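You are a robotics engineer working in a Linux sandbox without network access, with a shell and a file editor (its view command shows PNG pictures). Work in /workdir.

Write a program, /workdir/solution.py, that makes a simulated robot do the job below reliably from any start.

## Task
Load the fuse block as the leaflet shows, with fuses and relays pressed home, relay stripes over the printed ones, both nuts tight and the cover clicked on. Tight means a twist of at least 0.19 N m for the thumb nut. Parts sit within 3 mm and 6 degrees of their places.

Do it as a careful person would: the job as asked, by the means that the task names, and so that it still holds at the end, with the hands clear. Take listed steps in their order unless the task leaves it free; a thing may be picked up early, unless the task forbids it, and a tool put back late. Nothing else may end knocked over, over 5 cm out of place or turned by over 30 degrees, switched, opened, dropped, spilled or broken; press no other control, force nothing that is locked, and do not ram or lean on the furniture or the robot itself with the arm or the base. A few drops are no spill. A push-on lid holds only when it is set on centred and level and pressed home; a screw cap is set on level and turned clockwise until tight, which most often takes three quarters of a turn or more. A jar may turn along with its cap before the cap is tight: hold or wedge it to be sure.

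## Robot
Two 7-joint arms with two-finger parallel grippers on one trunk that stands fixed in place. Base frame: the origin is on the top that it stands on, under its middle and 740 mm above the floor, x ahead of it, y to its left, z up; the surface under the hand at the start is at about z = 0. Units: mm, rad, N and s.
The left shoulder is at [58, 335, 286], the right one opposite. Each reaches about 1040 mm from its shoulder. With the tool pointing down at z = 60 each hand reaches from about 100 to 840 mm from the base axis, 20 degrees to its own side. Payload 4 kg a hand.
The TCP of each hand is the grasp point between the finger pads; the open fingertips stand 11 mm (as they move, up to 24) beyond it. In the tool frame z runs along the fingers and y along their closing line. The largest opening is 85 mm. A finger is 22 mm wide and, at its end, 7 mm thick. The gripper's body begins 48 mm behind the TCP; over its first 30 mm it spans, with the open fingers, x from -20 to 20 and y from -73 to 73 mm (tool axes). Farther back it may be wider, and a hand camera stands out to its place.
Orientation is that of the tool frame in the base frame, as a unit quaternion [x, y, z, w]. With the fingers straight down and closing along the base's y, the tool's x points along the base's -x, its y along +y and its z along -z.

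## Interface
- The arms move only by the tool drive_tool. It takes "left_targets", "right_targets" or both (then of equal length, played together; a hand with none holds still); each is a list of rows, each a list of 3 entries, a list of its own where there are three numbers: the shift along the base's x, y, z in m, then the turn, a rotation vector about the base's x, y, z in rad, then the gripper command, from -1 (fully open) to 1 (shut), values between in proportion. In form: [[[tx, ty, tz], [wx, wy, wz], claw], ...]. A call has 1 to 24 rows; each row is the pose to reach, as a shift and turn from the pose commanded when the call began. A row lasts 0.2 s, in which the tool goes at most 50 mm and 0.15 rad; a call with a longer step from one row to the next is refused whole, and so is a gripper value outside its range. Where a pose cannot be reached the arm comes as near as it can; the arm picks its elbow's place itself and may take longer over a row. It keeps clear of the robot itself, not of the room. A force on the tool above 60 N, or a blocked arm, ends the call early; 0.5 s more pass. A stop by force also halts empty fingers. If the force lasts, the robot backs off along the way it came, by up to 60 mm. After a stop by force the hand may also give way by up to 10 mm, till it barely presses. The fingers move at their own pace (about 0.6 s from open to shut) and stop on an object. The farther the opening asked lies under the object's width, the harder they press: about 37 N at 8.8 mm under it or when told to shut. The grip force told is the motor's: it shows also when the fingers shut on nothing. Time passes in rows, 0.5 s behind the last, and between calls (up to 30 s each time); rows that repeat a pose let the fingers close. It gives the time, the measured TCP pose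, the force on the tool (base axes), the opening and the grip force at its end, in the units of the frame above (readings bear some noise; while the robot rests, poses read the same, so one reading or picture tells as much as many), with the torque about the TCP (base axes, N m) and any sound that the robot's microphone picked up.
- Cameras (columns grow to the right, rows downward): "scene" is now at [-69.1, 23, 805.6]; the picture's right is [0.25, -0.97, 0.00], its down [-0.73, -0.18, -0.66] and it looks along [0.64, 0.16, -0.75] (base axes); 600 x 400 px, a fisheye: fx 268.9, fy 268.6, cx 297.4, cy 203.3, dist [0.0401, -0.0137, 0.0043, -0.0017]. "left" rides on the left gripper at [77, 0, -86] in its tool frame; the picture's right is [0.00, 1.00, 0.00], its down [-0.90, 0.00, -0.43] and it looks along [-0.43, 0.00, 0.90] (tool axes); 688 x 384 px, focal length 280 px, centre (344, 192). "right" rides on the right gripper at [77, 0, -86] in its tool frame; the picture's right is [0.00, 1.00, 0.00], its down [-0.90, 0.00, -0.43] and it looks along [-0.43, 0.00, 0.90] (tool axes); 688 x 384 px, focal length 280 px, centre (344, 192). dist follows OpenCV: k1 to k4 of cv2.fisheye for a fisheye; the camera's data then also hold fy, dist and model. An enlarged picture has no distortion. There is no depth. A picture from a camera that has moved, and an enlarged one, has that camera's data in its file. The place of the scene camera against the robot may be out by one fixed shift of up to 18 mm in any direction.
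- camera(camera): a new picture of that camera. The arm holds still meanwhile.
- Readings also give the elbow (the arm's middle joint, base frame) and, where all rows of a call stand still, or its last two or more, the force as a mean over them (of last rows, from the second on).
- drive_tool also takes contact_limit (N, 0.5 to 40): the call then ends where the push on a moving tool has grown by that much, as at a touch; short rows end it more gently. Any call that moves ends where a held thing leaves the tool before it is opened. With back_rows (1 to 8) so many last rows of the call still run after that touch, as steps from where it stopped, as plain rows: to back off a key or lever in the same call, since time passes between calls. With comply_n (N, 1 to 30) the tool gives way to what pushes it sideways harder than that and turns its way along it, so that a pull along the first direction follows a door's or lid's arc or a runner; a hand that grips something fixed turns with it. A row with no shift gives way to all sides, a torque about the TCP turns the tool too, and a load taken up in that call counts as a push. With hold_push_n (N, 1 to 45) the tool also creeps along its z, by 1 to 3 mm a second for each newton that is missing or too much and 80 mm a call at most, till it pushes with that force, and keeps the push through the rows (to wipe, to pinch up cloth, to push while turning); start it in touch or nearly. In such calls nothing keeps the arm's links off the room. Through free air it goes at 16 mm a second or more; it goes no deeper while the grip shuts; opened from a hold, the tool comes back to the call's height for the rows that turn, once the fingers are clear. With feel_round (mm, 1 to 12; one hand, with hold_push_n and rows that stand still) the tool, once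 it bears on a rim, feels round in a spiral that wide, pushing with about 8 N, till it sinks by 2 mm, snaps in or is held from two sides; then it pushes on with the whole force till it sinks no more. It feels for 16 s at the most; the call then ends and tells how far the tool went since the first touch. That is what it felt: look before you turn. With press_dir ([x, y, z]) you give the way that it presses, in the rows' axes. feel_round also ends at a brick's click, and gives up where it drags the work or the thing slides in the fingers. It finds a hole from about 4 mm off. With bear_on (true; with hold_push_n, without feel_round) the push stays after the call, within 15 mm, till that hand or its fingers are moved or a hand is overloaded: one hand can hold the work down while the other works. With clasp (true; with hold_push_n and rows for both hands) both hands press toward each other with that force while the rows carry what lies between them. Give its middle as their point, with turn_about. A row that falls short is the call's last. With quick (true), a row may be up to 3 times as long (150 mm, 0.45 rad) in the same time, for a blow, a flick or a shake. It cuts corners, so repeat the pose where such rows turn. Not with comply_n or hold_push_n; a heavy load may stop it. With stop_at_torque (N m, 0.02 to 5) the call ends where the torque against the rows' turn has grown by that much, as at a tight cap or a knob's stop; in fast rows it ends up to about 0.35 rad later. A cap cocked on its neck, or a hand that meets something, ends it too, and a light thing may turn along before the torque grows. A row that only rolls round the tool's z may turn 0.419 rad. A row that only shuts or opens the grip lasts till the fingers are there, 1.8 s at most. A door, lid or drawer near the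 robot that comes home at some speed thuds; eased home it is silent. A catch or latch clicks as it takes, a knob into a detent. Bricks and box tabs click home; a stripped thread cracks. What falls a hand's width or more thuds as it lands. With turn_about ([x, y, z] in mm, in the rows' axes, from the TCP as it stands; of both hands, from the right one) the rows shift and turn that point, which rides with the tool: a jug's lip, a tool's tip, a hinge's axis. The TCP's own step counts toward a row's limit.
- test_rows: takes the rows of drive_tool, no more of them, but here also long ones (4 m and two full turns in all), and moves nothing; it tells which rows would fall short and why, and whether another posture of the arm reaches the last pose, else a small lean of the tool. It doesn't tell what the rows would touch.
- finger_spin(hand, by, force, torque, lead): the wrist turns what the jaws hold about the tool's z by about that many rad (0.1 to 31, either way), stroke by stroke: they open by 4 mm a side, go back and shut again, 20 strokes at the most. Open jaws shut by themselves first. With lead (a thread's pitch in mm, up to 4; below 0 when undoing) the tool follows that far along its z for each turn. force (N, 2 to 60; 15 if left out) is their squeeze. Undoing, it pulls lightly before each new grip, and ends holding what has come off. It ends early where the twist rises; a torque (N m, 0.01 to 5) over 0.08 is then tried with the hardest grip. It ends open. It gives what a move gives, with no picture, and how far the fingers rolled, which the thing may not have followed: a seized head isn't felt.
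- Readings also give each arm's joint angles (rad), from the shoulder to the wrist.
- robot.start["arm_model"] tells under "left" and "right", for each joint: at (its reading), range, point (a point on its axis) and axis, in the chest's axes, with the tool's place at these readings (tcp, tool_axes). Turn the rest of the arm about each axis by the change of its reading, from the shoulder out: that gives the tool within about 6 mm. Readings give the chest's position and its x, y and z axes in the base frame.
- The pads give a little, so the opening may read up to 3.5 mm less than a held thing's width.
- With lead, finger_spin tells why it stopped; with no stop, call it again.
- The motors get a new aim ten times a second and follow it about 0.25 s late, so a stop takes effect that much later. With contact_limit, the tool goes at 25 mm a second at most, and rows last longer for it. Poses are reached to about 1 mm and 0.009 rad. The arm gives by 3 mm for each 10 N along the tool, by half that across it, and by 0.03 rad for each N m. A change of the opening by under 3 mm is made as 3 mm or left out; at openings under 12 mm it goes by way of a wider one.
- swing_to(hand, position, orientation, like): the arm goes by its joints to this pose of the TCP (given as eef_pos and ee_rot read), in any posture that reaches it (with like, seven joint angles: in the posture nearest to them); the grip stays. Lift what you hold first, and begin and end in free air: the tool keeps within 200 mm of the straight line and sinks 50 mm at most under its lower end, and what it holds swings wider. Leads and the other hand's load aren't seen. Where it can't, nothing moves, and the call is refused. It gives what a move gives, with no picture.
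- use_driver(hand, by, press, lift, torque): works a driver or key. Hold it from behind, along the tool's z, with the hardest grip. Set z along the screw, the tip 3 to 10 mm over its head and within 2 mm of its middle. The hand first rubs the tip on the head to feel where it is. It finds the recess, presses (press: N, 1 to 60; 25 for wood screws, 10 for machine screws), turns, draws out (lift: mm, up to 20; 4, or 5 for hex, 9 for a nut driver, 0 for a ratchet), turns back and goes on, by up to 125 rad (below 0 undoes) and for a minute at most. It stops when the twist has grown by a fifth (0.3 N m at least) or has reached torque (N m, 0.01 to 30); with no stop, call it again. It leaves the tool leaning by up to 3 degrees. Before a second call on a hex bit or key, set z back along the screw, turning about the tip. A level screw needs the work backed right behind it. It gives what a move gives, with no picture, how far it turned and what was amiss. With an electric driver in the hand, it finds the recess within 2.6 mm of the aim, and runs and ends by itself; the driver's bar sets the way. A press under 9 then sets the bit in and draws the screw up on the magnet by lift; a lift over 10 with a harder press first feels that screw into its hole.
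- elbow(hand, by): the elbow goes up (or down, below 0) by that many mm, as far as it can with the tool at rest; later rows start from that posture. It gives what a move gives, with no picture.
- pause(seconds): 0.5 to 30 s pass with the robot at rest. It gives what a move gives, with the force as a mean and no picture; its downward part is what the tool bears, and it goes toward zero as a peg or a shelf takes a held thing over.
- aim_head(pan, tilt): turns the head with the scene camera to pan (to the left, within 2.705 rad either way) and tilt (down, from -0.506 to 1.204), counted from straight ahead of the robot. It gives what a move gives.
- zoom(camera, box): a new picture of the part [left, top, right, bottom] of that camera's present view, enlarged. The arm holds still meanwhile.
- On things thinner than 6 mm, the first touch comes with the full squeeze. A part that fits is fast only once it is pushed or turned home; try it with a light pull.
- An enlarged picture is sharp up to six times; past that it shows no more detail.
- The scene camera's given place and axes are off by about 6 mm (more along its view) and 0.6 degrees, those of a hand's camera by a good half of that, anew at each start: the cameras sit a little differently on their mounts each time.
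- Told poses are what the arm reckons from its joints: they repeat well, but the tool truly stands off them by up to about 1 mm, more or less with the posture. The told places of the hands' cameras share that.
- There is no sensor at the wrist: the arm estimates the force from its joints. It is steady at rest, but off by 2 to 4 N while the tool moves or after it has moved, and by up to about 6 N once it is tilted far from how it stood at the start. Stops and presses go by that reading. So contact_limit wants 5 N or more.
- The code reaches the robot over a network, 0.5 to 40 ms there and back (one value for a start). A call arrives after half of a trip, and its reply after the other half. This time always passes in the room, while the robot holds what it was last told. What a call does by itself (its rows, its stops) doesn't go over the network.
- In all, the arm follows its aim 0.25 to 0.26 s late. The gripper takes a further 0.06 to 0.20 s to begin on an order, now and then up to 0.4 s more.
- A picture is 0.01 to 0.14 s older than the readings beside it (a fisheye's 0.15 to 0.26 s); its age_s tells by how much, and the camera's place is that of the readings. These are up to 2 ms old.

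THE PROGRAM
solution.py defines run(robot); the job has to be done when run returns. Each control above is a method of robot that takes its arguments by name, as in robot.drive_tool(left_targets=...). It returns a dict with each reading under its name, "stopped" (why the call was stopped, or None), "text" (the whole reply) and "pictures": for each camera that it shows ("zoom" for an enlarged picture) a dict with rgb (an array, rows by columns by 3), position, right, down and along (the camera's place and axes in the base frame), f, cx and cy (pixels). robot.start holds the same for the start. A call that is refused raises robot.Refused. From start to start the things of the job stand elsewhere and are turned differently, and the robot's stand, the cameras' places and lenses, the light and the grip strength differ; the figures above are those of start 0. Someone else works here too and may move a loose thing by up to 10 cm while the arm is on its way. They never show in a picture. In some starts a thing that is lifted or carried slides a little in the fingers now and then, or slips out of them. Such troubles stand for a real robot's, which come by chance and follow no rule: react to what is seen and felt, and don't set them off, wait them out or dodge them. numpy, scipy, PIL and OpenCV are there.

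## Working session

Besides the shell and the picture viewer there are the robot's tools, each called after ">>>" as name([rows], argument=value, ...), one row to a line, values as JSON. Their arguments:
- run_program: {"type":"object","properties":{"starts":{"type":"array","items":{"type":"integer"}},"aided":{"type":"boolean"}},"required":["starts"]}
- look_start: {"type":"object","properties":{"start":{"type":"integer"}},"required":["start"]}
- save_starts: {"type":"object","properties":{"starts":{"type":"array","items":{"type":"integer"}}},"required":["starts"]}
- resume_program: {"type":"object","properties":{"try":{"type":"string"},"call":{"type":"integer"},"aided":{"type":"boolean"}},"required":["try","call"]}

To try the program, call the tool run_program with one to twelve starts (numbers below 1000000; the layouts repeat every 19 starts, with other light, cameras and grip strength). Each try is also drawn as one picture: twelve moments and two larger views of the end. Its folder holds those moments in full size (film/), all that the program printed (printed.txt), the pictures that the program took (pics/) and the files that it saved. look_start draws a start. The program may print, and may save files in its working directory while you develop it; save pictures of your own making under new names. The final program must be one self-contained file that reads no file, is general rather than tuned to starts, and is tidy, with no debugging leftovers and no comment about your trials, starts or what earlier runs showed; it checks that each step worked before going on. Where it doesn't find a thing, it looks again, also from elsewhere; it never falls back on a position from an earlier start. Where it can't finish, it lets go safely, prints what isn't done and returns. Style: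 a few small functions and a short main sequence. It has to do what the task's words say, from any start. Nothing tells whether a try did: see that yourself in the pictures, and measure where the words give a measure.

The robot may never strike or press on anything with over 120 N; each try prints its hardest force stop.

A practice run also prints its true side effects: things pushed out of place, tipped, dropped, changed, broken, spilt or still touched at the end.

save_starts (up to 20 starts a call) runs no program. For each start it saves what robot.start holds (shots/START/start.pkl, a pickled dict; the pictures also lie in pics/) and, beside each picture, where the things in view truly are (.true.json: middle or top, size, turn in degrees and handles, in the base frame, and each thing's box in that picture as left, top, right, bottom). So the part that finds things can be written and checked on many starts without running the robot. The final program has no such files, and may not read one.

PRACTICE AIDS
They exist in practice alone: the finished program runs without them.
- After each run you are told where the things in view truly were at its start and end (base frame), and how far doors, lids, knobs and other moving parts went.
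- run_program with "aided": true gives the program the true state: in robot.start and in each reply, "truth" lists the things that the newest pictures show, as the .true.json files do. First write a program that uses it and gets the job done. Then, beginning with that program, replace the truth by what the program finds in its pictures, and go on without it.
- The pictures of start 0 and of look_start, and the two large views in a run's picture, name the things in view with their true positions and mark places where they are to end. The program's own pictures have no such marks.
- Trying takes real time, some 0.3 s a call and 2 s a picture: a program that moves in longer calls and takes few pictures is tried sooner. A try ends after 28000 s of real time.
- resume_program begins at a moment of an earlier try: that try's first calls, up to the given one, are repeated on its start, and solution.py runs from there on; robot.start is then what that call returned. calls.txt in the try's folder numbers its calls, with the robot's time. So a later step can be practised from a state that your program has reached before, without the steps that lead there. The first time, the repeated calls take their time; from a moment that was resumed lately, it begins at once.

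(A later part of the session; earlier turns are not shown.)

View /workdir/pics/m.png

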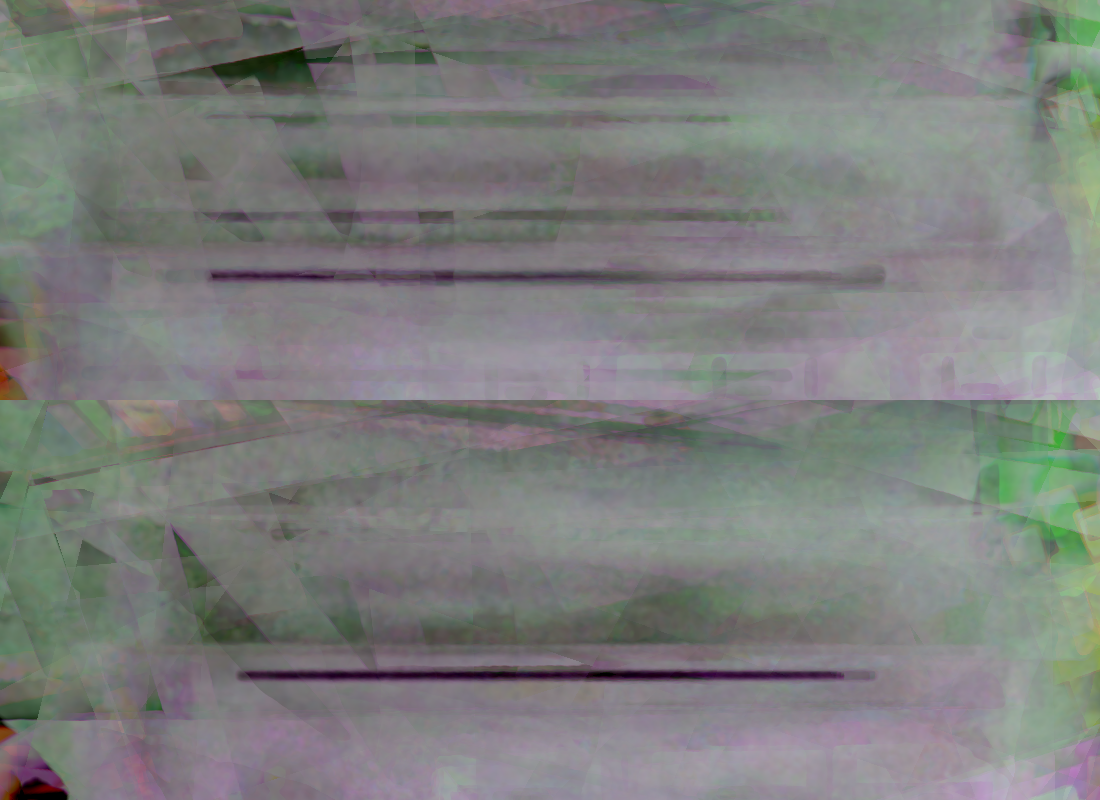

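```bash
cd /workdir; ls; ls src dev; wc -l src/*; cat src/10_geometry.py src/20_shapes.py
```

```text
dev
pics
runs
shots
solution.py
src
start0
dev:
base.py
blk.pkl
blk.py
cal.py
collect.py
common.py
draw.py
e1.py
e2.py
e3.py
e4.py
e5.py
fit.py
last.sh
mk.sh
mont.py
t1.py
t2.py
t3.py
t4.py
t5.py
t6.py
t7.py
x1.py
x2.py
x3.py
x4.py
x5.py
x6.py
x7.py
xb.py

src:
10_geometry.py
20_shapes.py
30_camera.py
40_fit.py
42_search.py
50_arm.py
   95 src/10_geometry.py
   65 src/20_shapes.py
   90 src/30_camera.py
   89 src/40_fit.py
   97 src/42_search.py
  175 src/50_arm.py
  611 total
"""Load the fuse block as its leaflet shows.

The head camera finds the parts; the hand cameras, calibrated on the block, measure them by
fitting their outlines. Fuses and relays lie on their sides, so one hand picks each up and
passes it to the other, which plugs it in from above. Lengths are in mm; poses are 4 x 4.
"""
from collections import namedtuple
from itertools import product

import cv2
import numpy as np
from scipy.optimize import least_squares
from scipy.spatial import ConvexHull
from scipy.spatial.transform import Rotation

DEG = np.pi / 180
X, Y, Z = np.eye(3)


class Trouble(Exception):
    """A step did not work out."""


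# ---------------------------------------------------------------- poses

def shift(x=0.0, y=0.0, z=0.0):
    pose = np.eye(4)
    pose[:3, 3] = x, y, z
    return pose


def turn(vector):
    pose = np.eye(4)
    pose[:3, :3] = cv2.Rodrigues(np.asarray(vector, float))[0]
    return pose


def frame(origin, z, x):
    """The pose at origin with this z axis and an x axis as near to x as can be."""
    z = unit(z)
    x = unit(x - z * np.dot(x, z))
    pose = shift(*origin)
    pose[:3, :3] = np.column_stack([x, np.cross(z, x), z])
    return pose


def spin(degrees):
    return turn(Z * degrees * DEG)


def inverse(pose):
    return np.linalg.inv(pose)


def place(pose, points):
    return np.asarray(points, float) @ pose[:3, :3].T + pose[:3, 3]


def unit(v):
    v = np.asarray(v, float)
    return v / np.maximum(np.linalg.norm(v, axis=-1, keepdims=True), 1e-9)


def length(v):
    return np.linalg.norm(v, axis=-1)


def heading(angle):
    return np.array([np.cos(angle), np.sin(angle), 0.0])


def bearing(vector):
    return np.arctan2(vector[1], vector[0])


def rotation_between(a, b):
    return Rotation.from_matrix(b[:3, :3] @ a[:3, :3].T).as_rotvec()


def gap(a, b):
    """Distance and angle between two poses."""
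    return length(b[:3, 3] - a[:3, 3]), length(rotation_between(a, b))


def nudged(pose, move, rotation=(0, 0, 0)):
    """The pose shifted, and turned about its own origin, in base axes."""
    result = turn(rotation) @ pose
    result[:3, 3] = pose[:3, 3] + move
    return result


def blend(a, b, share):
    return nudged(a, share * (b[:3, 3] - a[:3, 3]), share * rotation_between(a, b))


# ---------------------------------------------------------------- shapes

class Solid:
    """A convex piece of one colour."""

    def __init__(self, colour, corners):
        self.colour, self.corners = colour, np.array(corners, float)
        self.planes = np.unique(ConvexHull(self.corners).equations.round(4), axis=0)
        self.flat = np.ptp(self.corners[:, 2]) < 0.1

    def hides(self, eye, points, margin):
        """Which of the points lie behind it, when it is grown by the margin."""
        rate = (points - eye) @ self.planes[:, :3].T
        share = (margin - self.planes[:, 3] - self.planes[:, :3] @ eye) / np.where(rate == 0, 1e-9, rate)
        enters, leaves = np.where(rate < 0, share, 0).max(1), np.where(rate >= 0, share, 1).min(1)
        return enters < np.minimum(leaves, 1)


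def stack(colour, levels, x=0.0, y=0.0):
    """A solid through rectangles, each given as length, width and z."""
    return Solid(colour, [(x + i * a / 2, y + j * b / 2, z)
                          for a, b, z in levels for i, j in product((-1, 1), repeat=2)])


def box(colour, a, b, low, high, x=0.0, y=0.0):
    return stack(colour, [(a, b, low), (a, b, high)], x, y)


def mark(colour, a, b, z, x=0.0, y=0.0):
    return box(colour, a, b, z, z + 0.01, x, y)


def disc(colour, diameter, low, high, x=0.0, y=0.0):
    return Solid(colour, [heading(angle * DEG) * diameter / 2 + (x, y, z)
                          for angle in range(0, 360, 15) for z in (low, high)])


BLADES = [(7, 1.6, 0, 8), (1.6, 7, 8.4, 0), (1.6, 7, -8.4, 0), (1.6, 7, 0, -7.5)]
SLOTS = [(-92 + 20 * i, -31) for i in range(9)]
SOCKETS = [(-90, 30), (-48, 30), (-6, 30)]
STUDS = [(42, 30), (92, 30)]

BLOCK = ([box("grey", 224, 112, 0, 20), box(None, 181.7, 36, 20, 27, -12, -31),
          mark("dark", 9.6, 16.5, 20, 98, -31)]
         + [mark("dark", 9.7, 29.8, 27, *at) for at in SLOTS]
         + [mark(colour, a, b, 20, x + dx, y + dy) for x, y in SOCKETS
            for colour, (a, b, dx, dy) in [("light", (34.2, 34.2, 0, 0)), ("dark", (31.3, 31.3, 0, 0)),
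                                           ("light", (28.9, 3.35, 0, 12.8))]
            + [("dark", blade) for blade in BLADES]]
         + [disc("brass", 18, 20, 28, *at) for at in STUDS])


def fuse_solids(colour):
    return ([stack(colour, [(7.6, 27.4, 0), (8.8, 28.6, 1.5), (9.2, 30, 19.5), (9.2, 30, 22)])]
            + [box("metal", 1.6, 8, -13, 0, 0, y) for y in (-8, 8)])


RELAY = ([box("black", 28, 28, 0, 26), mark("white", 25, 4, 26, 0, 10.5)]
         + [box("brass", a - 0.5, b - 0.5, -12, 0, x, y) for a, b, x, y in BLADES])
LINK = ([box("purple", 18, 18, 2, 15), box("metal", 68, 18, 0, 2)])
NUT = [disc("brass", 26, 0, 14), disc("dark", 6.3, 14, 14.01)]
PULLER = [box("white", 12, 18, 13, 38), box("white", 8.8, 15.6, 0, 13)]
COVER = [box("clear", 186, 42, 0, 26)] + [mark("dark", 130, 1.6, 26, 0, y) for y in (-15, 15)]
```

```bash
cd /workdir; cat src/30_camera.py src/40_fit.py src/42_search.py
```

```text
# ---------------------------------------------------------------- pictures

HUES = {"red": (3, 9, 0.3), "orange": (25, 7, 0.56), "brass": (42, 10, 0.42), "yellow": (51, 7, 0.4),
        "green": (130, 20, 0.33), "blue": (217, 18, 0.25), "purple": (273, 20, 0.22),
        "table": (122, 38, 0.075), "metal": (42, 22, 0.1)}          # hue, its spread, least saturation


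def ramp(value, zero, one):
    return np.clip((value - zero) / (one - zero), 0, 1)


def likeness(colour, rgb):
    """How well balanced pixels match a named colour, from 0 to 1."""
    hue, saturation, value = np.moveaxis(cv2.cvtColor(rgb, cv2.COLOR_RGB2HSV), -1, 0)
    if colour in HUES:
        middle, spread, least = HUES[colour]
        match = np.exp(-(((hue - middle + 180) % 360 - 180) / spread) ** 4)
        match *= ramp(saturation, 0.7 * least, 1.3 * least)
        if colour in ("table", "metal"):
            match *= ramp(saturation, 0.42, 0.32)
        return np.maximum(match, likeness("white", rgb)) if colour == "metal" else match
    if colour in ("light", "dark"):
        return np.log(value + 10) * (1.5 if colour == "light" else -1.5)
    plain = ramp(saturation, 0.28, 0.18) * (1 - likeness("table", rgb))
    return plain * {"black": ramp(value, 135, 75), "white": ramp(value, 110, 190)}.get(colour, 1)


def white_balance(rgb):
    """Gains that bring the green bench top, the commonest colour, to a set tint."""
    pixels = cv2.blur(rgb, (3, 3)).reshape(-1, 3)[::5] + 1.0
    tints, tint = np.log(pixels[:, ::2] / pixels[:, 1:2]), np.array([-0.18, -0.19])
    for reach in (0.16, 0.1, 0.06, 0.06):
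        near = length(tints - tint) < reach
        tint = np.median(tints[near], 0)
    return np.array([103, 125, 104]) / np.median(pixels[near], 0)


class View:
    """One pinhole picture with its camera's pose."""

    def __init__(self, picture, gains=np.ones(3), correction=np.eye(4)):
        self.told = frame(picture["position"], picture["along"], np.array(picture["right"]))
        self.pose = self.told @ correction
        self.f, self.centre = picture["f"], np.array([picture["cx"], picture["cy"]]) - 0.5
        self.rgb = cv2.GaussianBlur((picture["rgb"] * gains).astype(np.float32), (0, 0), 0.8)
        self.size = np.array(self.rgb.shape[1::-1])

    @property
    def eye(self):
        return self.pose[:3, 3]

    def local(self, points):
        return (np.asarray(points, float) - self.eye) @ self.pose[:3, :3]

    def project(self, points):
        q = self.local(points)
        return q[..., :2] / np.maximum(q[..., 2:], 1.0) * self.f + self.centre

    def inside(self, pixels, margin=0):
        return ((pixels >= margin) & (pixels <= self.size - 1 - margin)).all(-1)


class Grid:
    """A map of the table: rows run along y, columns along x."""

    def __init__(self, low, high, cell):
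        self.low, self.cell = np.array(low[:2], float), cell
        self.shape = tuple(np.round((np.array(high[:2]) - self.low) / cell).astype(int)[::-1])

    def points(self, z):
        rows, columns = np.indices(self.shape)
        return np.dstack([self.low[0] + columns * self.cell, self.low[1] + rows * self.cell,
                          np.full(self.shape, float(z))])

    def point(self, pixel, z=0.0):
        return np.append(self.low + np.asarray(pixel) * self.cell, z)

    def pixels(self, points):
        return (np.asarray(points)[..., :2] - self.low) / self.cell

    def read(self, image, points):
        cells = np.clip(np.round(self.pixels(points)).astype(int), 0, np.array(self.shape[::-1]) - 1)
        return image[cells[..., 1], cells[..., 0]]


def sample(image, pixels):
    return cv2.remap(image, pixels.astype(np.float32), None, cv2.INTER_LINEAR,
                     borderMode=cv2.BORDER_REPLICATE)


# ---------------------------------------------------------------- fitting outlines

def outline(solid, pose, view):
    """The corners of a solid that make its silhouette, in order."""
    corners = place(pose, solid.corners)
    return corners[cv2.convexHull(view.project(corners).astype(np.float32), returnPoints=False)[:, 0]]


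def edge_points(solids, pose, view, screens, step):
    """Visible points on the silhouettes: where they are, their outward normals, their solids."""
    points, ahead, owners = [], [], []
    for index, solid in enumerate(solids):
        if solid.flat and place(inverse(pose), view.eye)[2] < solid.corners[0, 2] + 20:
            continue
        ring = outline(solid, pose, view)
        sides = np.roll(ring, -1, 0) - ring
        counts = np.where(length(sides) > 0.6, np.ceil(length(sides) / step), 0).astype(int)
        which = np.repeat(np.arange(len(ring)), counts)
        share = (np.arange(len(which)) - (np.cumsum(counts) - counts)[which] + 1) / (counts[which] + 1)
        points.append(ring[which] + share[:, None] * sides[which])
        ahead.append(points[-1] + 0.1 * unit(sides[which]))
        owners.append(np.full(len(which), index))
    points, ahead, owners = (np.concatenate(each) for each in (points, ahead, owners))
    seen = view.inside(view.project(points), 6)
    blockers = [(s, pose, -0.2) for s in solids if not s.flat and s.colour != "clear"]
    for solid, where, margin in blockers + [(s, where, 0.8) for s, where in screens]:
        back = inverse(where)
        seen &= ~solid.hides(place(back, view.eye), place(back, points), margin)
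    along = unit(view.project(ahead) - view.project(points))
    return points[seen], (along[:, ::-1] * (1, -1))[seen], owners[seen]


def edge_offsets(view, pixels, normals, colours, reach):
    """How far out along each normal the best edge lies, and whether there is one."""
    steps = np.arange(-round(reach) - 2, round(reach) + 2.1, 0.5)
    profiles = sample(view.rgb, pixels[:, None] + normals[:, None] * steps[:, None])
    contrast = length(profiles[:, 2:] - profiles[:, :-2]) / (length(profiles[:, 1:-1]) + 60)
    score = contrast[:, 3:-3] * np.exp(-0.5 * (steps[4:-4] / reach) ** 2)
    for colour in set(colours) - {None}:
        rows = colours == colour
        match = likeness(colour, profiles[rows])
        score[rows] *= np.clip(0.2 + 2 * (match[:, :-8] - match[:, 8:]), 0.02, 1)
    rows, best = np.arange(len(pixels)), score.argmax(1) + 3
    before, peak, after = (contrast[rows, best + k] for k in (-2, 0, 2))
    fine = np.clip(0.5 * (before - after) / np.minimum(before - 2 * peak + after, -1e-6), -1, 1)
    return steps[best + 1] + fine, score.max(1) > 0.008


def fit(solids, guess, views, spread, axes=None, screens=(), step=2.0):
    """Moves the solids till their outlines lie on the pictures' edges.

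    spread is how far off the guess may be: three lengths along and three angles (degrees) round
    the axes. Screens are solids, with poses, that hide it. Gives the pose and the share of the
    outline that was found.
    """
    axes = shift(*guess[:3, 3]) if axes is None else axes
    spread, change, pose = np.array(spread) * (1, 1, 1, DEG, DEG, DEG), np.zeros(6), guess
    colours = np.array([solid.colour for solid in solids], object)
    for share in (2, 1.5, 1, 0.6, 0.3, 0, 0):
        rows, misses, count = [np.zeros((0, 6))], [np.zeros(0)], 1
        for view in views:
            points, normals, owners = edge_points(solids, pose, view, screens, step)
            if not len(points):
                continue
            q = view.local(points)
            reach = 2.5 + share * spread[:3].max() * view.f / q[:, 2].mean()
            offsets, found = edge_offsets(view, view.project(points), normals, colours[owners], reach)
            slope = np.column_stack([normals, -(normals * q[:, :2]).sum(1) / q[:, 2]]) * view.f / q[:, 2:]
            slope = slope @ view.pose[:3, :3].T @ axes[:3, :3]
            lever = place(inverse(axes), points)
            rows.append(np.hstack([slope, np.cross(lever, slope)])[found] / (0.2 * reach))
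            misses.append(offsets[found] / (0.2 * reach))
            count += len(points)
        rows, misses = np.concatenate(rows), np.concatenate(misses)
        change += robust_step(rows, misses, change, spread)
        pose = axes @ shift(*change[:3]) @ turn(change[3:]) @ inverse(axes) @ guess
    return pose, (np.abs(misses) < 2.5).sum() / count


def robust_step(rows, misses, change, spread):
    """Least squares that gives little weight to stray edges and keeps near the guess."""
    step = np.zeros(6)
    for tolerance in (4, 2, 1, 1, 1):
        weights = 0.2 / (1 + ((misses - rows @ step) / tolerance) ** 2) ** 2
        step = np.linalg.solve(rows.T * weights @ rows + np.diag(spread ** -2.0),
                               rows.T * weights @ misses - change / spread ** 2)
    return step


def calibrate(sightings):
    """The camera's error on its mount, from views of the block and its pose as fitted in each."""
    corners = place(shift(z=20), BLOCK[0].corners * (0.7, 0.7, 0))
    seen = [(view.told, view.local(place(pose, corners))) for view, pose in sightings]
    first = sightings[0][1]

    def unpack(values):
        return shift(*values[:3]) @ turn(values[3:6] / 200), shift(*values[6:8]) @ turn(Z * values[8])

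    def misses(values):
        error, block = unpack(values)
        apart = [place(told @ error, points) - place(block, corners) for told, points in seen]
        return np.append(apart, values[:6] / 10)

    start = np.append(np.zeros(6), [*first[:2, 3], bearing(first[:, 0])])
    return unpack(least_squares(misses, start, loss="soft_l1").x)


# ---------------------------------------------------------------- searching top views

class TopView:
    """Pictures from one eye, laid out on a map of a level."""

    def __init__(self, views, grid, z):
        self.grid, self.z, self.eye = grid, z, views[0].eye
        self.rgb, self.seen = np.zeros(grid.shape + (3,), np.float32), np.zeros(grid.shape, bool)
        for view in views:
            pixels = view.project(grid.points(z))
            new = view.inside(pixels) & ~self.seen
            self.rgb[new], self.seen = sample(view.rgb, pixels)[new], self.seen | new
        table, width = likeness("table", self.rgb) + 1e-3, (int(70 / grid.cell) | 1,) * 2
        light = cv2.blur(table * self.rgb[..., 1] + 0.4, width) / cv2.blur(table + 0.4 / 125, width)
        self.rgb *= (125 / light)[..., None]
        self.layers = {}

    def layer(self, colour):
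        """How much each cell looks like the colour, from -0.5 to 0.5."""
        if colour not in self.layers:
            match = likeness(colour, self.rgb)
            if colour in ("light", "dark"):
                match = np.clip(match - cv2.blur(match, (int(9 / self.grid.cell) | 1,) * 2), -0.5, 0.5) + 0.5
            self.layers[colour] = ((match - 0.5) * self.seen).astype(np.float32)
        return self.layers[colour]

    def shadow(self, solid, pose):
        """The polygon of cells that a solid covers."""
        rays = place(pose, solid.corners) - self.eye
        cells = self.grid.pixels(self.eye + rays * (self.z - self.eye[2]) / rays[:, 2:])
        return cv2.convexHull(cells.astype(np.float32))[:, 0]

    def stencils(self, solids, pose):
        """Masks of the cells that each colour would cover, and the cell of their corner."""
        solids = sorted(solids, key=lambda s: (s.flat, -length(place(pose, s.corners.mean(0)) - self.eye)))
        shadows = [self.shadow(solid, pose) for solid in solids]
        low, high = np.floor(np.vstack(shadows).min(0)) - 4, np.ceil(np.vstack(shadows).max(0)) + 5
        labels = np.zeros((high - low).astype(int)[::-1], np.uint8)
        colours = ["table"] + sorted({solid.colour for solid in solids})
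        for solid, shadow in zip(solids, shadows):
            paint(labels, shadow - low, colours.index(solid.colour))
        masks = {colour: (labels == i).astype(np.float32) for i, colour in enumerate(colours)}
        masks["table"] *= 0.3 * cv2.dilate(1 - masks["table"], np.ones((7, 7)))
        return masks, low

    def search(self, solids, poses, reach):
        """Slides each pose to where the colours match best. Gives (score, pose), best first."""
        found, cells = [], int(reach / self.grid.cell)
        for pose in poses:
            masks, low = self.stencils(solids, pose)
            size = np.array(masks["table"].shape[::-1]) + 2 * cells
            scores = sum(cv2.matchTemplate(window(self.layer(colour), low - cells, size), mask, cv2.TM_CCORR)
                         for colour, mask in masks.items())
            _, best, _, where = cv2.minMaxLoc(scores)
            found.append((best * self.grid.cell ** 2,
                          shift(*(np.array(where) - cells) * self.grid.cell) @ pose))
        return sorted(found, key=lambda each: -each[0])


def paint(image, polygon, value):
    cv2.fillConvexPoly(image, np.round(polygon * 16).astype(np.int32), value, shift=4)


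def window(image, corner, size):
    move = np.array([[1, 0, -corner[0]], [0, 1, -corner[1]]], float)
    return cv2.warpAffine(image, move, tuple(size.tolist()), flags=cv2.INTER_NEAREST)


def square(point, half, cell=1.0):
    return Grid(point - half, point + half, cell)


def resting(solids, up, point, degrees):
    """The pose with this axis up, lying on the point's level, the body's middle over the point."""
    pose = spin(degrees) @ inverse(frame(np.zeros(3), up, np.roll(up, 1)))
    lowest = min(place(pose, solid.corners)[:, 2].min() for solid in solids)
    return shift(*point - place(pose, solids[0].corners.mean(0)) * (1, 1, 0) - lowest * Z) @ pose
```

```bash
cd /workdir; cat src/50_arm.py; cat dev/mk.sh dev/common.py dev/cal.py dev/draw.py dev/last.sh
```

```text
# ---------------------------------------------------------------- arms

CAMERA = frame((77, 0, -86), (-0.43, 0, 0.903), Y)    # in the tool frame
PICTURE, FOCAL = np.array([688.0, 384.0]), 280.0
WRIST = 310.0                                         # from the wrist joint to the TCP


def fingertip(opening):
    """How far the fingertips stand beyond the TCP."""
    return np.sqrt(57.15 ** 2 - (opening / 2 - 4.9) ** 2) - 32.6


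def hand_balls(opening):
    """Balls (x, y, z, radius) that fill the hand behind its pads, in the tool frame."""
    half, tip = opening / 2, fingertip(opening)
    links = [(0, s * y, z, r) for s in (1, -1) for y, z, r in (
        (half + 8, tip - 42, 14), (half * 0.7 + 26, tip - 56, 14), (half * 0.3 + 46, -62, 15))]
    body = [(0, 0, z, r) for z, r in ((-72, 30), (-105, 42), (-150, 44), (-200, 46), (-255, 48),
                                      (-WRIST, 55))]
    fittings = [(83, 0, -98, 21), (-43, 0, -108, 26), (60, 25, -162, 27), (60, -25, -162, 27)]
    return np.array(links + body + fittings, float)


def rod_distance(points, a, b):
    along = np.clip((points - a) @ (b - a) / np.dot(b - a, b - a), 0, 1)
    return length(points - a - along[:, None] * (b - a))


class Kinematics:
    """Forward and inverse kinematics of one arm, from the robot's own arm model."""

    def __init__(self, start, name):
        model = start["arm_model"][name]
        chest = frame(start["chest position"], start["chest axes"][2], np.array(start["chest axes"][0]))
        self.zero, self.range = np.array(model["at"]), np.array(model["range"])
        self.points = place(chest, model["point"])
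        self.axes = unit(np.array(model["axis"]) @ chest[:3, :3].T)
        self.tool = chest @ frame(model["tcp"], model["tool_axes"][2], np.array(model["tool_axes"][0]))
        self.foot = self.points[0] * (1, 1, 0)

    def forward(self, joints):
        """The tool's pose, and each joint's point and axis."""
        chain, points, axes = np.eye(4), [], []
        for point, axis, angle in zip(self.points, self.axes, joints - self.zero):
            points.append(chain[:3, :3] @ point + chain[:3, 3])
            axes.append(chain[:3, :3] @ axis)
            link = turn(axis * angle)
            link[:3, 3] = point - link[:3, :3] @ point
            chain = chain @ link
        return chain @ self.tool, np.array(points), np.array(axes)

    def solve(self, pose, swivel=0.0, seed=None):
        """Joint angles for a tool pose with the third joint at swivel, or None."""
        out = pose[:3, 3] - WRIST * pose[:3, 2] - self.foot
        if not 250 < length(out - (0, 0, self.points[1, 2])) < 722:
            return None
        azimuth = self.axes[0, 2] * np.arctan2(out[1], out[0])
        joints = np.array([azimuth + swivel, 0.5, swivel, 1.7, 0, 1, 0] if seed is None else seed, float)
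        free = [0, 1, 3, 4, 5, 6]
        for _ in range(30):
            tool, points, axes = self.forward(joints)
            error = np.append((pose[:3, 3] - tool[:3, 3]) / 300, rotation_between(tool, pose))
            if np.abs(error).max() < 5e-4:
                return self.within_range(joints)
            jacobian = np.vstack([np.cross(axes, tool[:3, 3] - points).T / 300, axes.T])[:, free]
            step = jacobian.T @ np.linalg.solve(jacobian @ jacobian.T + 1e-3 * np.eye(6), error)
            joints[free] += step * min(1, 0.6 / np.abs(step).max())
        return None

    def within_range(self, joints):
        if joints[5] < 0:
            joints = joints * (1, 1, 1, 1, 1, -1, 1) + (0, 0, 0, 0, np.pi, 0, np.pi)
        joints = (joints + np.pi) % (2 * np.pi) - np.pi
        fits = (joints > self.range[:, 0] + 0.04).all() and (joints < self.range[:, 1] - 0.04).all()
        return joints if fits and joints[5] > 0.15 else None


class Arm:
    """Moves one hand and takes its pictures."""

    def __init__(self, robot, name, readings):
        self.robot, self.name, self.readings = robot, name, readings
        self.side = 1 if name == "left" else -1
        self.kinematics = Kinematics(robot.start, name)
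        self.aim, self.width, self.correction = self.pose, 85.0, np.eye(4)

    def reading(self, key):
        return np.array(self.readings[f"{self.name}_{key}"], float)

    @property
    def pose(self):
        return shift(*self.reading("eef_pos")) @ turn(Rotation.from_quat(self.reading("ee_rot")).as_rotvec())

    @property
    def joints(self):
        return self.reading("joint angles")

    @property
    def opening(self):
        return float(self.reading("opening"))

    def call(self, control, **arguments):
        reply = getattr(self.robot, control)(**arguments)
        self.readings.update(reply)
        return reply

    def play(self, poses, **options):
        """Runs through the poses, a row each. Gives the reply of the last call."""
        claw = float(np.clip(1 - self.width / 42.5, -1, 1))
        for first in range(0, len(poses), 24):
            part = poses[first:first + 24]
            rows = [[((pose - self.aim)[:3, 3] / 1000).round(4).tolist(),
                     rotation_between(self.aim, pose).tolist(), claw] for pose in part]
            reply = self.call("drive_tool", **{self.name + "_targets": rows}, **options)
            distance, angle = gap(part[-1], self.pose)
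            if reply["stopped"] or "hold_push_n" in options or distance > 12 or angle > 0.08:
                self.aim = self.pose
                break
            unloaded = length(self.reading("ft_force")) < 6 and gap(self.aim, part[-1])[0] > 1
            self.aim = blend(part[-1], self.pose, 0.3 if unloaded else 0)
        return reply

    def line(self, target, step=30.0, rest=0, **options):
        """A straight move."""
        distance, angle = gap(self.aim, target)
        count = int(max(distance / step, angle / 0.12)) + 1
        poses = [blend(self.aim, target, (i + 1) / count) for i in range(count)]
        return self.play(poses + [target] * rest, **options)

    def follow(self, path):
        """A move along a path of joint angles, ending in its last posture."""
        poses = [self.kinematics.forward(joints)[0] for joints in path]
        rows, last = [], self.aim
        for pose, later in zip(poses[1:], poses[2:] + [None]):
            if later is None or gap(last, later)[0] > 45 or gap(last, later)[1] > 0.14:
                rows.append(pose)
                last = pose
        self.play(rows)
        if np.abs(self.joints - path[-1]).max() > 0.2 or gap(self.pose, poses[-1])[0] > 12:
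            self.swing(poses[-1], path[-1])

    def swing(self, pose, joints):
        try:
            self.call("swing_to", hand=self.name, position=pose[:3, 3].tolist(), like=joints.tolist(),
                      orientation=Rotation.from_matrix(pose[:3, :3]).as_quat().tolist())
        except self.robot.Refused:
            return
        self.aim = self.pose

    def grip(self, width):
        """Sets the fingers and gives the opening that they come to."""
        self.width = width
        self.play([self.aim] * 3)
        return self.opening

    def look(self, point, span):
        """An enlarged picture about the point, some span mm high."""
        q = place(inverse(self.pose @ CAMERA), point)
        half = PICTURE / 2 / np.clip(PICTURE[1] * q[2] / FOCAL / span, 1.0, 6.0)
        middle = np.clip(PICTURE / 2 + FOCAL * q[:2] / q[2], half, PICTURE - half)
        reply = self.robot.zoom(camera=self.name, box=np.append(middle - half, middle + half).tolist())
        return View(reply["pictures"]["zoom"], self.correction)


def joint_path(start, end):
    count = int(np.abs(end - start).max() / 0.015) + 2
    return np.linspace(start, end, count)


def viewpoint(target, distance, azimuth, slant):
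    """The tool pose whose camera looks at the target from that side, slant off the vertical."""
    back = heading(azimuth) * np.sin(slant) + Z * np.cos(slant)
    return frame(target + distance * back, -back, np.cross(heading(azimuth), Z)) @ inverse(CAMERA)


#!/bin/bash
# mk.sh experiment.py [upto]
cd /workdir; python3 - "$@" <<'P'
import sys; sys.path.insert(0,'dev')
from common import source
up=int(sys.argv[2]) if len(sys.argv)>2 else 99
extra=''.join(open('dev/'+f).read() for f in sys.argv[1].split(',')) if len(sys.argv)>1 and sys.argv[1]!='-' else ''
s=source(up)+extra
open('solution.py','w').write(s.rstrip()+'\n'); compile(s,'solution.py','exec'); print(len(s.splitlines()),'lines')
P
import glob, json, sys, os, time
import numpy as np, cv2
np.set_printoptions(precision=2, suppress=True, linewidth=200)
def source(upto=99):
    return ''.join(open(f).read() for f in sorted(glob.glob('/workdir/src/*.py')) if int(os.path.basename(f)[:2])<=upto)
def pic(path):
    d=json.load(open(path[:-4]+'.json')); d['rgb']=cv2.imread(path)[:,:,::-1].copy(); return d
def save(path,im): cv2.imwrite(path,np.clip(im,0,255).astype(np.uint8)[:,:,::-1])
def tile(ims,cols):
    h=max(i.shape[0] for i in ims); w=max(i.shape[1] for i in ims); W=np.zeros((h*((len(ims)+cols-1)//cols),w*cols,3),np.uint8)
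    for j,i in enumerate(ims): W[(j//cols)*h:(j//cols)*h+i.shape[0],(j%cols)*w:(j%cols)*w+i.shape[1]]=np.clip(i,0,255)
    return W
DATA=sorted(glob.glob('/workdir/runs/011_*')+glob.glob('/workdir/runs/012_*'))
import pickle
def loadrun(r):
    log=json.load(open(r+'/log.json')); fs=sorted(glob.glob(r+'/pics/*zoom.png')); truth=json.load(open(r+'/truth.json'))
    wb={c:white_balance(pic(r+f'/pics/000_{c}.png')['rgb']) for c in ('left','right','scene')}
    if not os.path.exists(r+'/cal.pkl'):
        B=shift(*truth[0]['centre'][:2],0)@turn(Z*truth[0]['yaw']*DEG); cal={}
        for h in ('left','right'):
            ss=[]
            for f,e in zip(fs[2:],log):
                if e[1]!='block' or e[0]!=h: continue
                v=View(pic(f),wb[h]); P,q=fit(BLOCK,B,[v],(3,3,3,.5,.5,1),step=4); P,q=fit(BLOCK,P,[v],(1,1,1,.3,.3,.3),step=4); ss.append((v,P))
            cal[h]=calibrate(ss); C,Bh=cal[h]
            print(r[-7:],h,C[:3,3],np.degrees(rotation_between(np.eye(4),C)),(Bh-B)[:2,3],'res',np.array([(v.told@C@inverse(v.pose)@P-Bh)[:3,3] for v,P in ss]).std(0))
        pickle.dump(cal,open(r+'/cal.pkl','wb'))
    cal=pickle.load(open(r+'/cal.pkl','rb'))
    return truth,[View(pic(f),wb['scene']) for f in fs[:2]],[(e,View(pic(f),wb[e[0]],cal[e[0]][0])) for f,e in zip(fs[2:],log)],cal
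def overlay(view,items,scale=2,crop=None):
    im=cv2.resize(np.clip(view.rgb,0,255).astype(np.uint8),None,fx=scale,fy=scale,interpolation=cv2.INTER_CUBIC); allp=[]
    for it in items:
        solids,pose=it[:2]; col=it[2] if len(it)>2 else (255,0,255)
        p,n,o=edge_points(solids,pose,view,it[3] if len(it)>3 else (),1.5); px=(view.project(p)+.5)*scale-.5; allp+=list(px)
        for a in px: cv2.circle(im,tuple((a*16).astype(int).tolist()),12,col,-1,cv2.LINE_AA,4)
    if crop and allp:
        c=((np.min(allp,0)+np.max(allp,0))/2); im=cv2.getRectSubPix(im,(crop,crop),tuple(np.round(c).tolist()))
    return im
#!/bin/bash
# montage of hand pictures of the last run: last.sh cols scale [first] [count]
cd /workdir; r=${RUN:-$(ls -dt runs/* | head -1)}
python3 - $r "$@" <<'P'
import sys,subprocess; sys.path.insert(0,'dev')
from common import *
fs=[f for f in sorted(glob.glob(sys.argv[1]+'/pics/*.png'),key=lambda f:int(os.path.basename(f).split('_')[0])) if not os.path.basename(f).startswith('000_') and json.load(open(f[:-4]+'.json'))['position'][2]<700]
a=int(sys.argv[4]) if len(sys.argv)>4 else 0; n=int(sys.argv[5]) if len(sys.argv)>5 else 999
print(len(fs)); subprocess.run(['python3','dev/mont.py','pics/m.png',sys.argv[2],sys.argv[3]]+fs[a:][:n])
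P
```

```bash
cd /workdir; cat dev/xb.py dev/x7.py dev/t6.py dev/t7.py; ls runs | tail -30; ls runs/021_start0 runs/021_start0/pics; ls shots/0
```

```text
np.set_printoptions(precision=2, suppress=True, linewidth=200)
def setup(robot):
    rd=dict(robot.start); return [Arm(robot,n,rd) for n in ('left','right')]
def go(a,T):
    q=a.kinematics.solve(T)
    if q is None: print('NO IK',a.name,T); raise Trouble()
    a.follow(joint_path(a.joints,q)); a.line(T); e=gap(a.pose,T)
    if e[0]>2: print('go off',a.name,e)
def park(a): go(a,frame((300,a.side*500,300),-Z,heading(a.side*-.5)))
def say(a,tag,r=None):
    r=a.readings
    extra=[l for l in r['text'].splitlines() if not l.split(':')[0].startswith(('left_','right_','chest','head','time_s','truth','left joints','right joints'))]
    print(tag,a.name,'pos',a.pose[:3,3],'F',a.reading('ft_force'),'M',a.reading('moment'),'open',a.opening,a.reading('finger_force'),r['stopped'],' | '.join(extra)[:330])
def tru(a,name,near):
    ts=[t for t in a.readings['truth'] if t['name']==name]
    return min(ts,key=lambda t:length(np.array(t['centre'][:2])-near[:2])) if ts else None
def fresh(a,name,near):
    a.call('zoom',camera='scene',box=[150,130,450,390]); return tru(a,name,np.array(near,float))
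def pickfuse(a,name,near):
    GA=frame((20,0,-3),-X,Z)
    for i in range(3):
        t=fresh(a,name,near); zp=-heading(t['yaw']*DEG); P=frame(np.array(t['centre'])*[1,1,0]+4.5*Z-4.5*zp,zp,Z)
        a.width=44; go(a,shift(0,0,80)@P@GA); a.line(P@GA,step=15,contact_limit=15); a.grip(18); say(a,'gripA'); a.line(shift(0,0,100)@P@GA)
        if a.opening>25: return GA
def best(a,poses):
    c=[(abs(q[6]),i) for i,q in enumerate(a.kinematics.solve(T) for T in poses) if q is not None]
    return poses[min(c)[1]]
def pickup(a,name,near,tipz,w,yaws=(0,180),dy=0):
    for i in range(3):
        t=fresh(a,name,near); P=shift(*t['centre'][:2],0)@turn(Z*(t['yaw']+dy)*DEG)
        T=best(a,[P@turn(Z*y*DEG)@frame((0,0,tipz+fingertip(w)),-Z,X) for y in yaws])
        a.width=w+14; go(a,shift(0,0,80)@T); a.line(T,step=15,contact_limit=15); a.grip(w-12); say(a,'grip'); a.line(shift(0,0,100)@T)
        if a.opening>w-5: return inverse(P)@T
def descend(a,T,zs,fmax=26):
    out=[]
    for z in zs:
        r=a.line(shift(0,0,z)@T,rest=1); f=a.reading('ft_force'); h=[l for l in r['text'].splitlines() if 'heard' in l]
        out.append('%g:%.1f/%.0f%s'%(z,a.pose[2,3]-T[2,3],f[2],h or ''))
        if f[2]>fmax or r['stopped']: break
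    print(' '.join(out),'xy',(a.pose-T)[:2,3],f,r['stopped'])
def run(robot):
    L,R=setup(robot); park(L); park(R)
    for a,d,s in ((2,200,15),(3.1,220,40),(2,200,45),(1.2,220,5)):
        T=viewpoint(np.array([474,25,15]),d,a,s*DEG)
        if L.kinematics.solve(T) is not None: go(L,T); L.look(np.array([474,25,15]),190)
    T=viewpoint(np.array([0,0,200]),400,.3,70*DEG)
    if L.kinematics.solve(T) is not None: go(L,T); L.call('camera',camera='left')
    park(L)
    for i in range(3):
        t=fresh(R,'relay',(289,-298)); print(t); zp=-heading(t['yaw']*DEG); P=frame(np.array(t['centre'])*[1,1,0]+14*Z-7*zp,zp,Z)
        GA=frame((16,0,0),-X,Z)
        R.width=40; go(R,shift(0,0,80)@P@GA); R.line(P@GA,step=15,contact_limit=15); R.grip(16); say(R,'gripA'); R.line(shift(0,0,100)@P@GA)
        if R.opening>20: break
    R.look(place(R.pose,(0,0,20)),80)
    H=frame((380,0,130),(0,1,1),(0,-1,1)); go(R,H@GA)
    L.width=42
    for x in (-X,Y,X,-Y):
        GB=frame((0,0,14+23.8),-Z,x); print(x,L.kinematics.solve(H@shift(0,0,40)@GB),L.kinematics.solve(H@GB))
        try: go(L,H@shift(0,0,40)@GB)
        except Trouble: continue
        L.look(place(H,(0,0,11)),70); L.line(H@GB,step=10); say(L,'B at',); print(gap(L.pose,H@GB)); L.look(place(H,(0,0,11)),70); L.line(H@shift(0,0,40)@GB)
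from common import *
exec(source()); exec(open('draw.py').read()); exec(open('cal.py').read())
out=[]
K={'relay':(RELAY,[X,Y,-X,-Y,Z,-Z],360),'main fuse link':(LINK,[Z,Y,-Z],180),'thumb nut':(NUT,[Z,X],180),'fuse puller':(PULLER,[Z,X,Y],360)}
for c in 'red yellow green blue orange'.split(): K[c+' fuse']=(fuse_solids(c),[X,Y,-Z],360)
for r in DATA[:]:
    truth,sc,hv,cal=loadrun(r)
    for e,v in hv:
        if e[1] not in K: continue
        solids,ups,sym=K[e[1]]; c=np.array(e[2])*[1,1,0]+[8,-6,0]; t0=time.time()
        tv=TopView([v],square(c,70),8)
        res=tv.search(solids,[resting(solids,u,c,d) for u in ups for d in range(0,sym,12)],22); t1=time.time()
        fs=[]
        for s,P in res[:6]:
            Q,q=fit(solids,P,[v],(1.5,1.5,.3,.5,.5,6)); fs.append((tv.search(solids,[Q],0)[0][0],q,Q))
        s,q,Q=max(fs,key=lambda f:f[0]*f[1])
        pts=np.vstack([x.corners for x in solids]); cen=place(Q,(pts.min(0)+pts.max(0))/2)
        t=[t for t in truth if t['centre']==e[2]][0]
        dy=(np.degrees(bearing(-Q[:,2] if t['tilt']>45 else Q[:,0]))-t['yaw']+180)%360-180
        print(len(out),r[-7:],'%-14s'%e[1],'s %.0f q %.2f'%(s,q),(cen-e[2]).round(1),'dyaw %.1f'%dy,'up',Q[2,:3].round(),'t %.2f %.2f'%(t1-t0,time.time()-t1)) if q<.8 or length(cen-e[2])>1.5 or (abs((dy+90)%180-90 if t['tilt']<45 else dy)>2.5 and 'nut' not in e[1]) else None
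        im=overlay(v,[(solids,Q)],1,170); cv2.putText(im,'%d %.2f %.0f'%(len(out),q,s),(2,12),0,.45,(255,255,255)); out.append(im)
save('/workdir/pics/m.png',tile(out,11))
from common import *
exec(source()); exec(open('draw.py').read()); exec(open('cal.py').read())
acc={0:[],26:[]}; zs=[]
for r in DATA[:8]:
    truth,sc,hv,cal=loadrun(r)
    e,v=[x for x in hv if x[0][1]=='cover'][0]; c=np.array(e[2])*[1,1,0]
    tv=TopView([v],square(c,200),26); ribs=COVER[1:]
    s,P=tv.search(ribs,[shift(*c)@spin(d) for d in np.arange(70,110,1.)],70)[0]
    vs=[v for e,v in hv if e[0]=='left' and v.inside(v.project(place(P,[(60,0,26),(-60,0,26)])),10).any()]
    P,q=fit(ribs,P,vs,(2,2,2,.01,.01,1)); print(r[-7:],s,len(vs),q,P[:3,3],np.degrees(bearing(P[:,0])))
    for v in vs:
        for z in acc:
            g=Grid((-110,-40),(110,40),.2); pts=place(P,g.points(26)); 
            if z==0: pts[...,2]=0
            px=v.project(pts); im=np.log(sample(v.rgb,px)+10); im-=np.median(im[v.inside(px)],0); im[~v.inside(px)]=np.nan; acc[z].append(im)
ims=[]
for z in acc:
    m=np.nanmedian(acc[z],0); ims.append(128+m*500)
    if z: 
        a=m.mean(2); pr=a[:,300:800].mean(1); d=np.gradient(pr); print('y edges',[(round(-40+i*.2,1),round(d[i]*1000)) for i in range(2,len(d)-2) if abs(d[i])==abs(d[i-2:i+3]).max() and abs(d[i])>.002])
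        for rows in (np.where(pr<pr.min()*.7)[0],np.arange(170,230)):
            p2=cv2.GaussianBlur(a[rows].mean(0)[None],(0,0),1.5)[0]; d=np.gradient(p2); print('x edges',[(round(-110+i*.2,1),round(d[i]*1000)) for i in range(4,len(d)-4) if abs(d[i])==abs(d[i-4:i+5]).max() and abs(d[i])>.002])
    else:
        a=m[...,0]+m[...,2]-2*m[...,1]
        for p2,o in ((a[:,300:800].mean(1),-40),(a[150:250].mean(0),-110)):
            d=np.gradient(cv2.GaussianBlur(p2[None],(0,0),1.5)[0]); print('base edges',[(round(o+i*.2,1),round(d[i]*1000)) for i in range(4,len(d)-4) if abs(d[i])==abs(d[i-4:i+5]).max() and abs(d[i])>.002])
save('/workdir/pics/m.png',tile(ims,1))
004_start0
005_start1
005_start2
005_start3
005_start4
005_start5
005_start6
006_start0
007_start0
008_start0
009_start0
010_start0
011_start19
012_start12
012_start14
012_start15
012_start17
012_start2
012_start3
012_start7
012_start9
013_start0
014_start0
015_start0
016_start0
017_start0
018_start0
019_start0
020_start0
021_start0
runs/021_start0:
calls.txt
film
film.png
pics
printed.txt
solution.py

runs/021_start0/pics:
000_left.json
000_left.png
000_right.json
000_right.png
000_scene.json
000_scene.png
012_zoom.json
012_zoom.png
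019_zoom.json
019_zoom.png
026_zoom.json
026_zoom.png
031_zoom.json
031_zoom.png
036_left.json
036_left.png
041_zoom.json
041_zoom.png
050_zoom.json
050_zoom.png
058_zoom.json
058_zoom.png
060_zoom.json
060_zoom.png
065_zoom.json
065_zoom.png
067_zoom.json
067_zoom.png
073_zoom.json
073_zoom.png
075_zoom.json
075_zoom.png
082_zoom.json
082_zoom.png
085_zoom.json
085_zoom.png
pics
start.pkl
```

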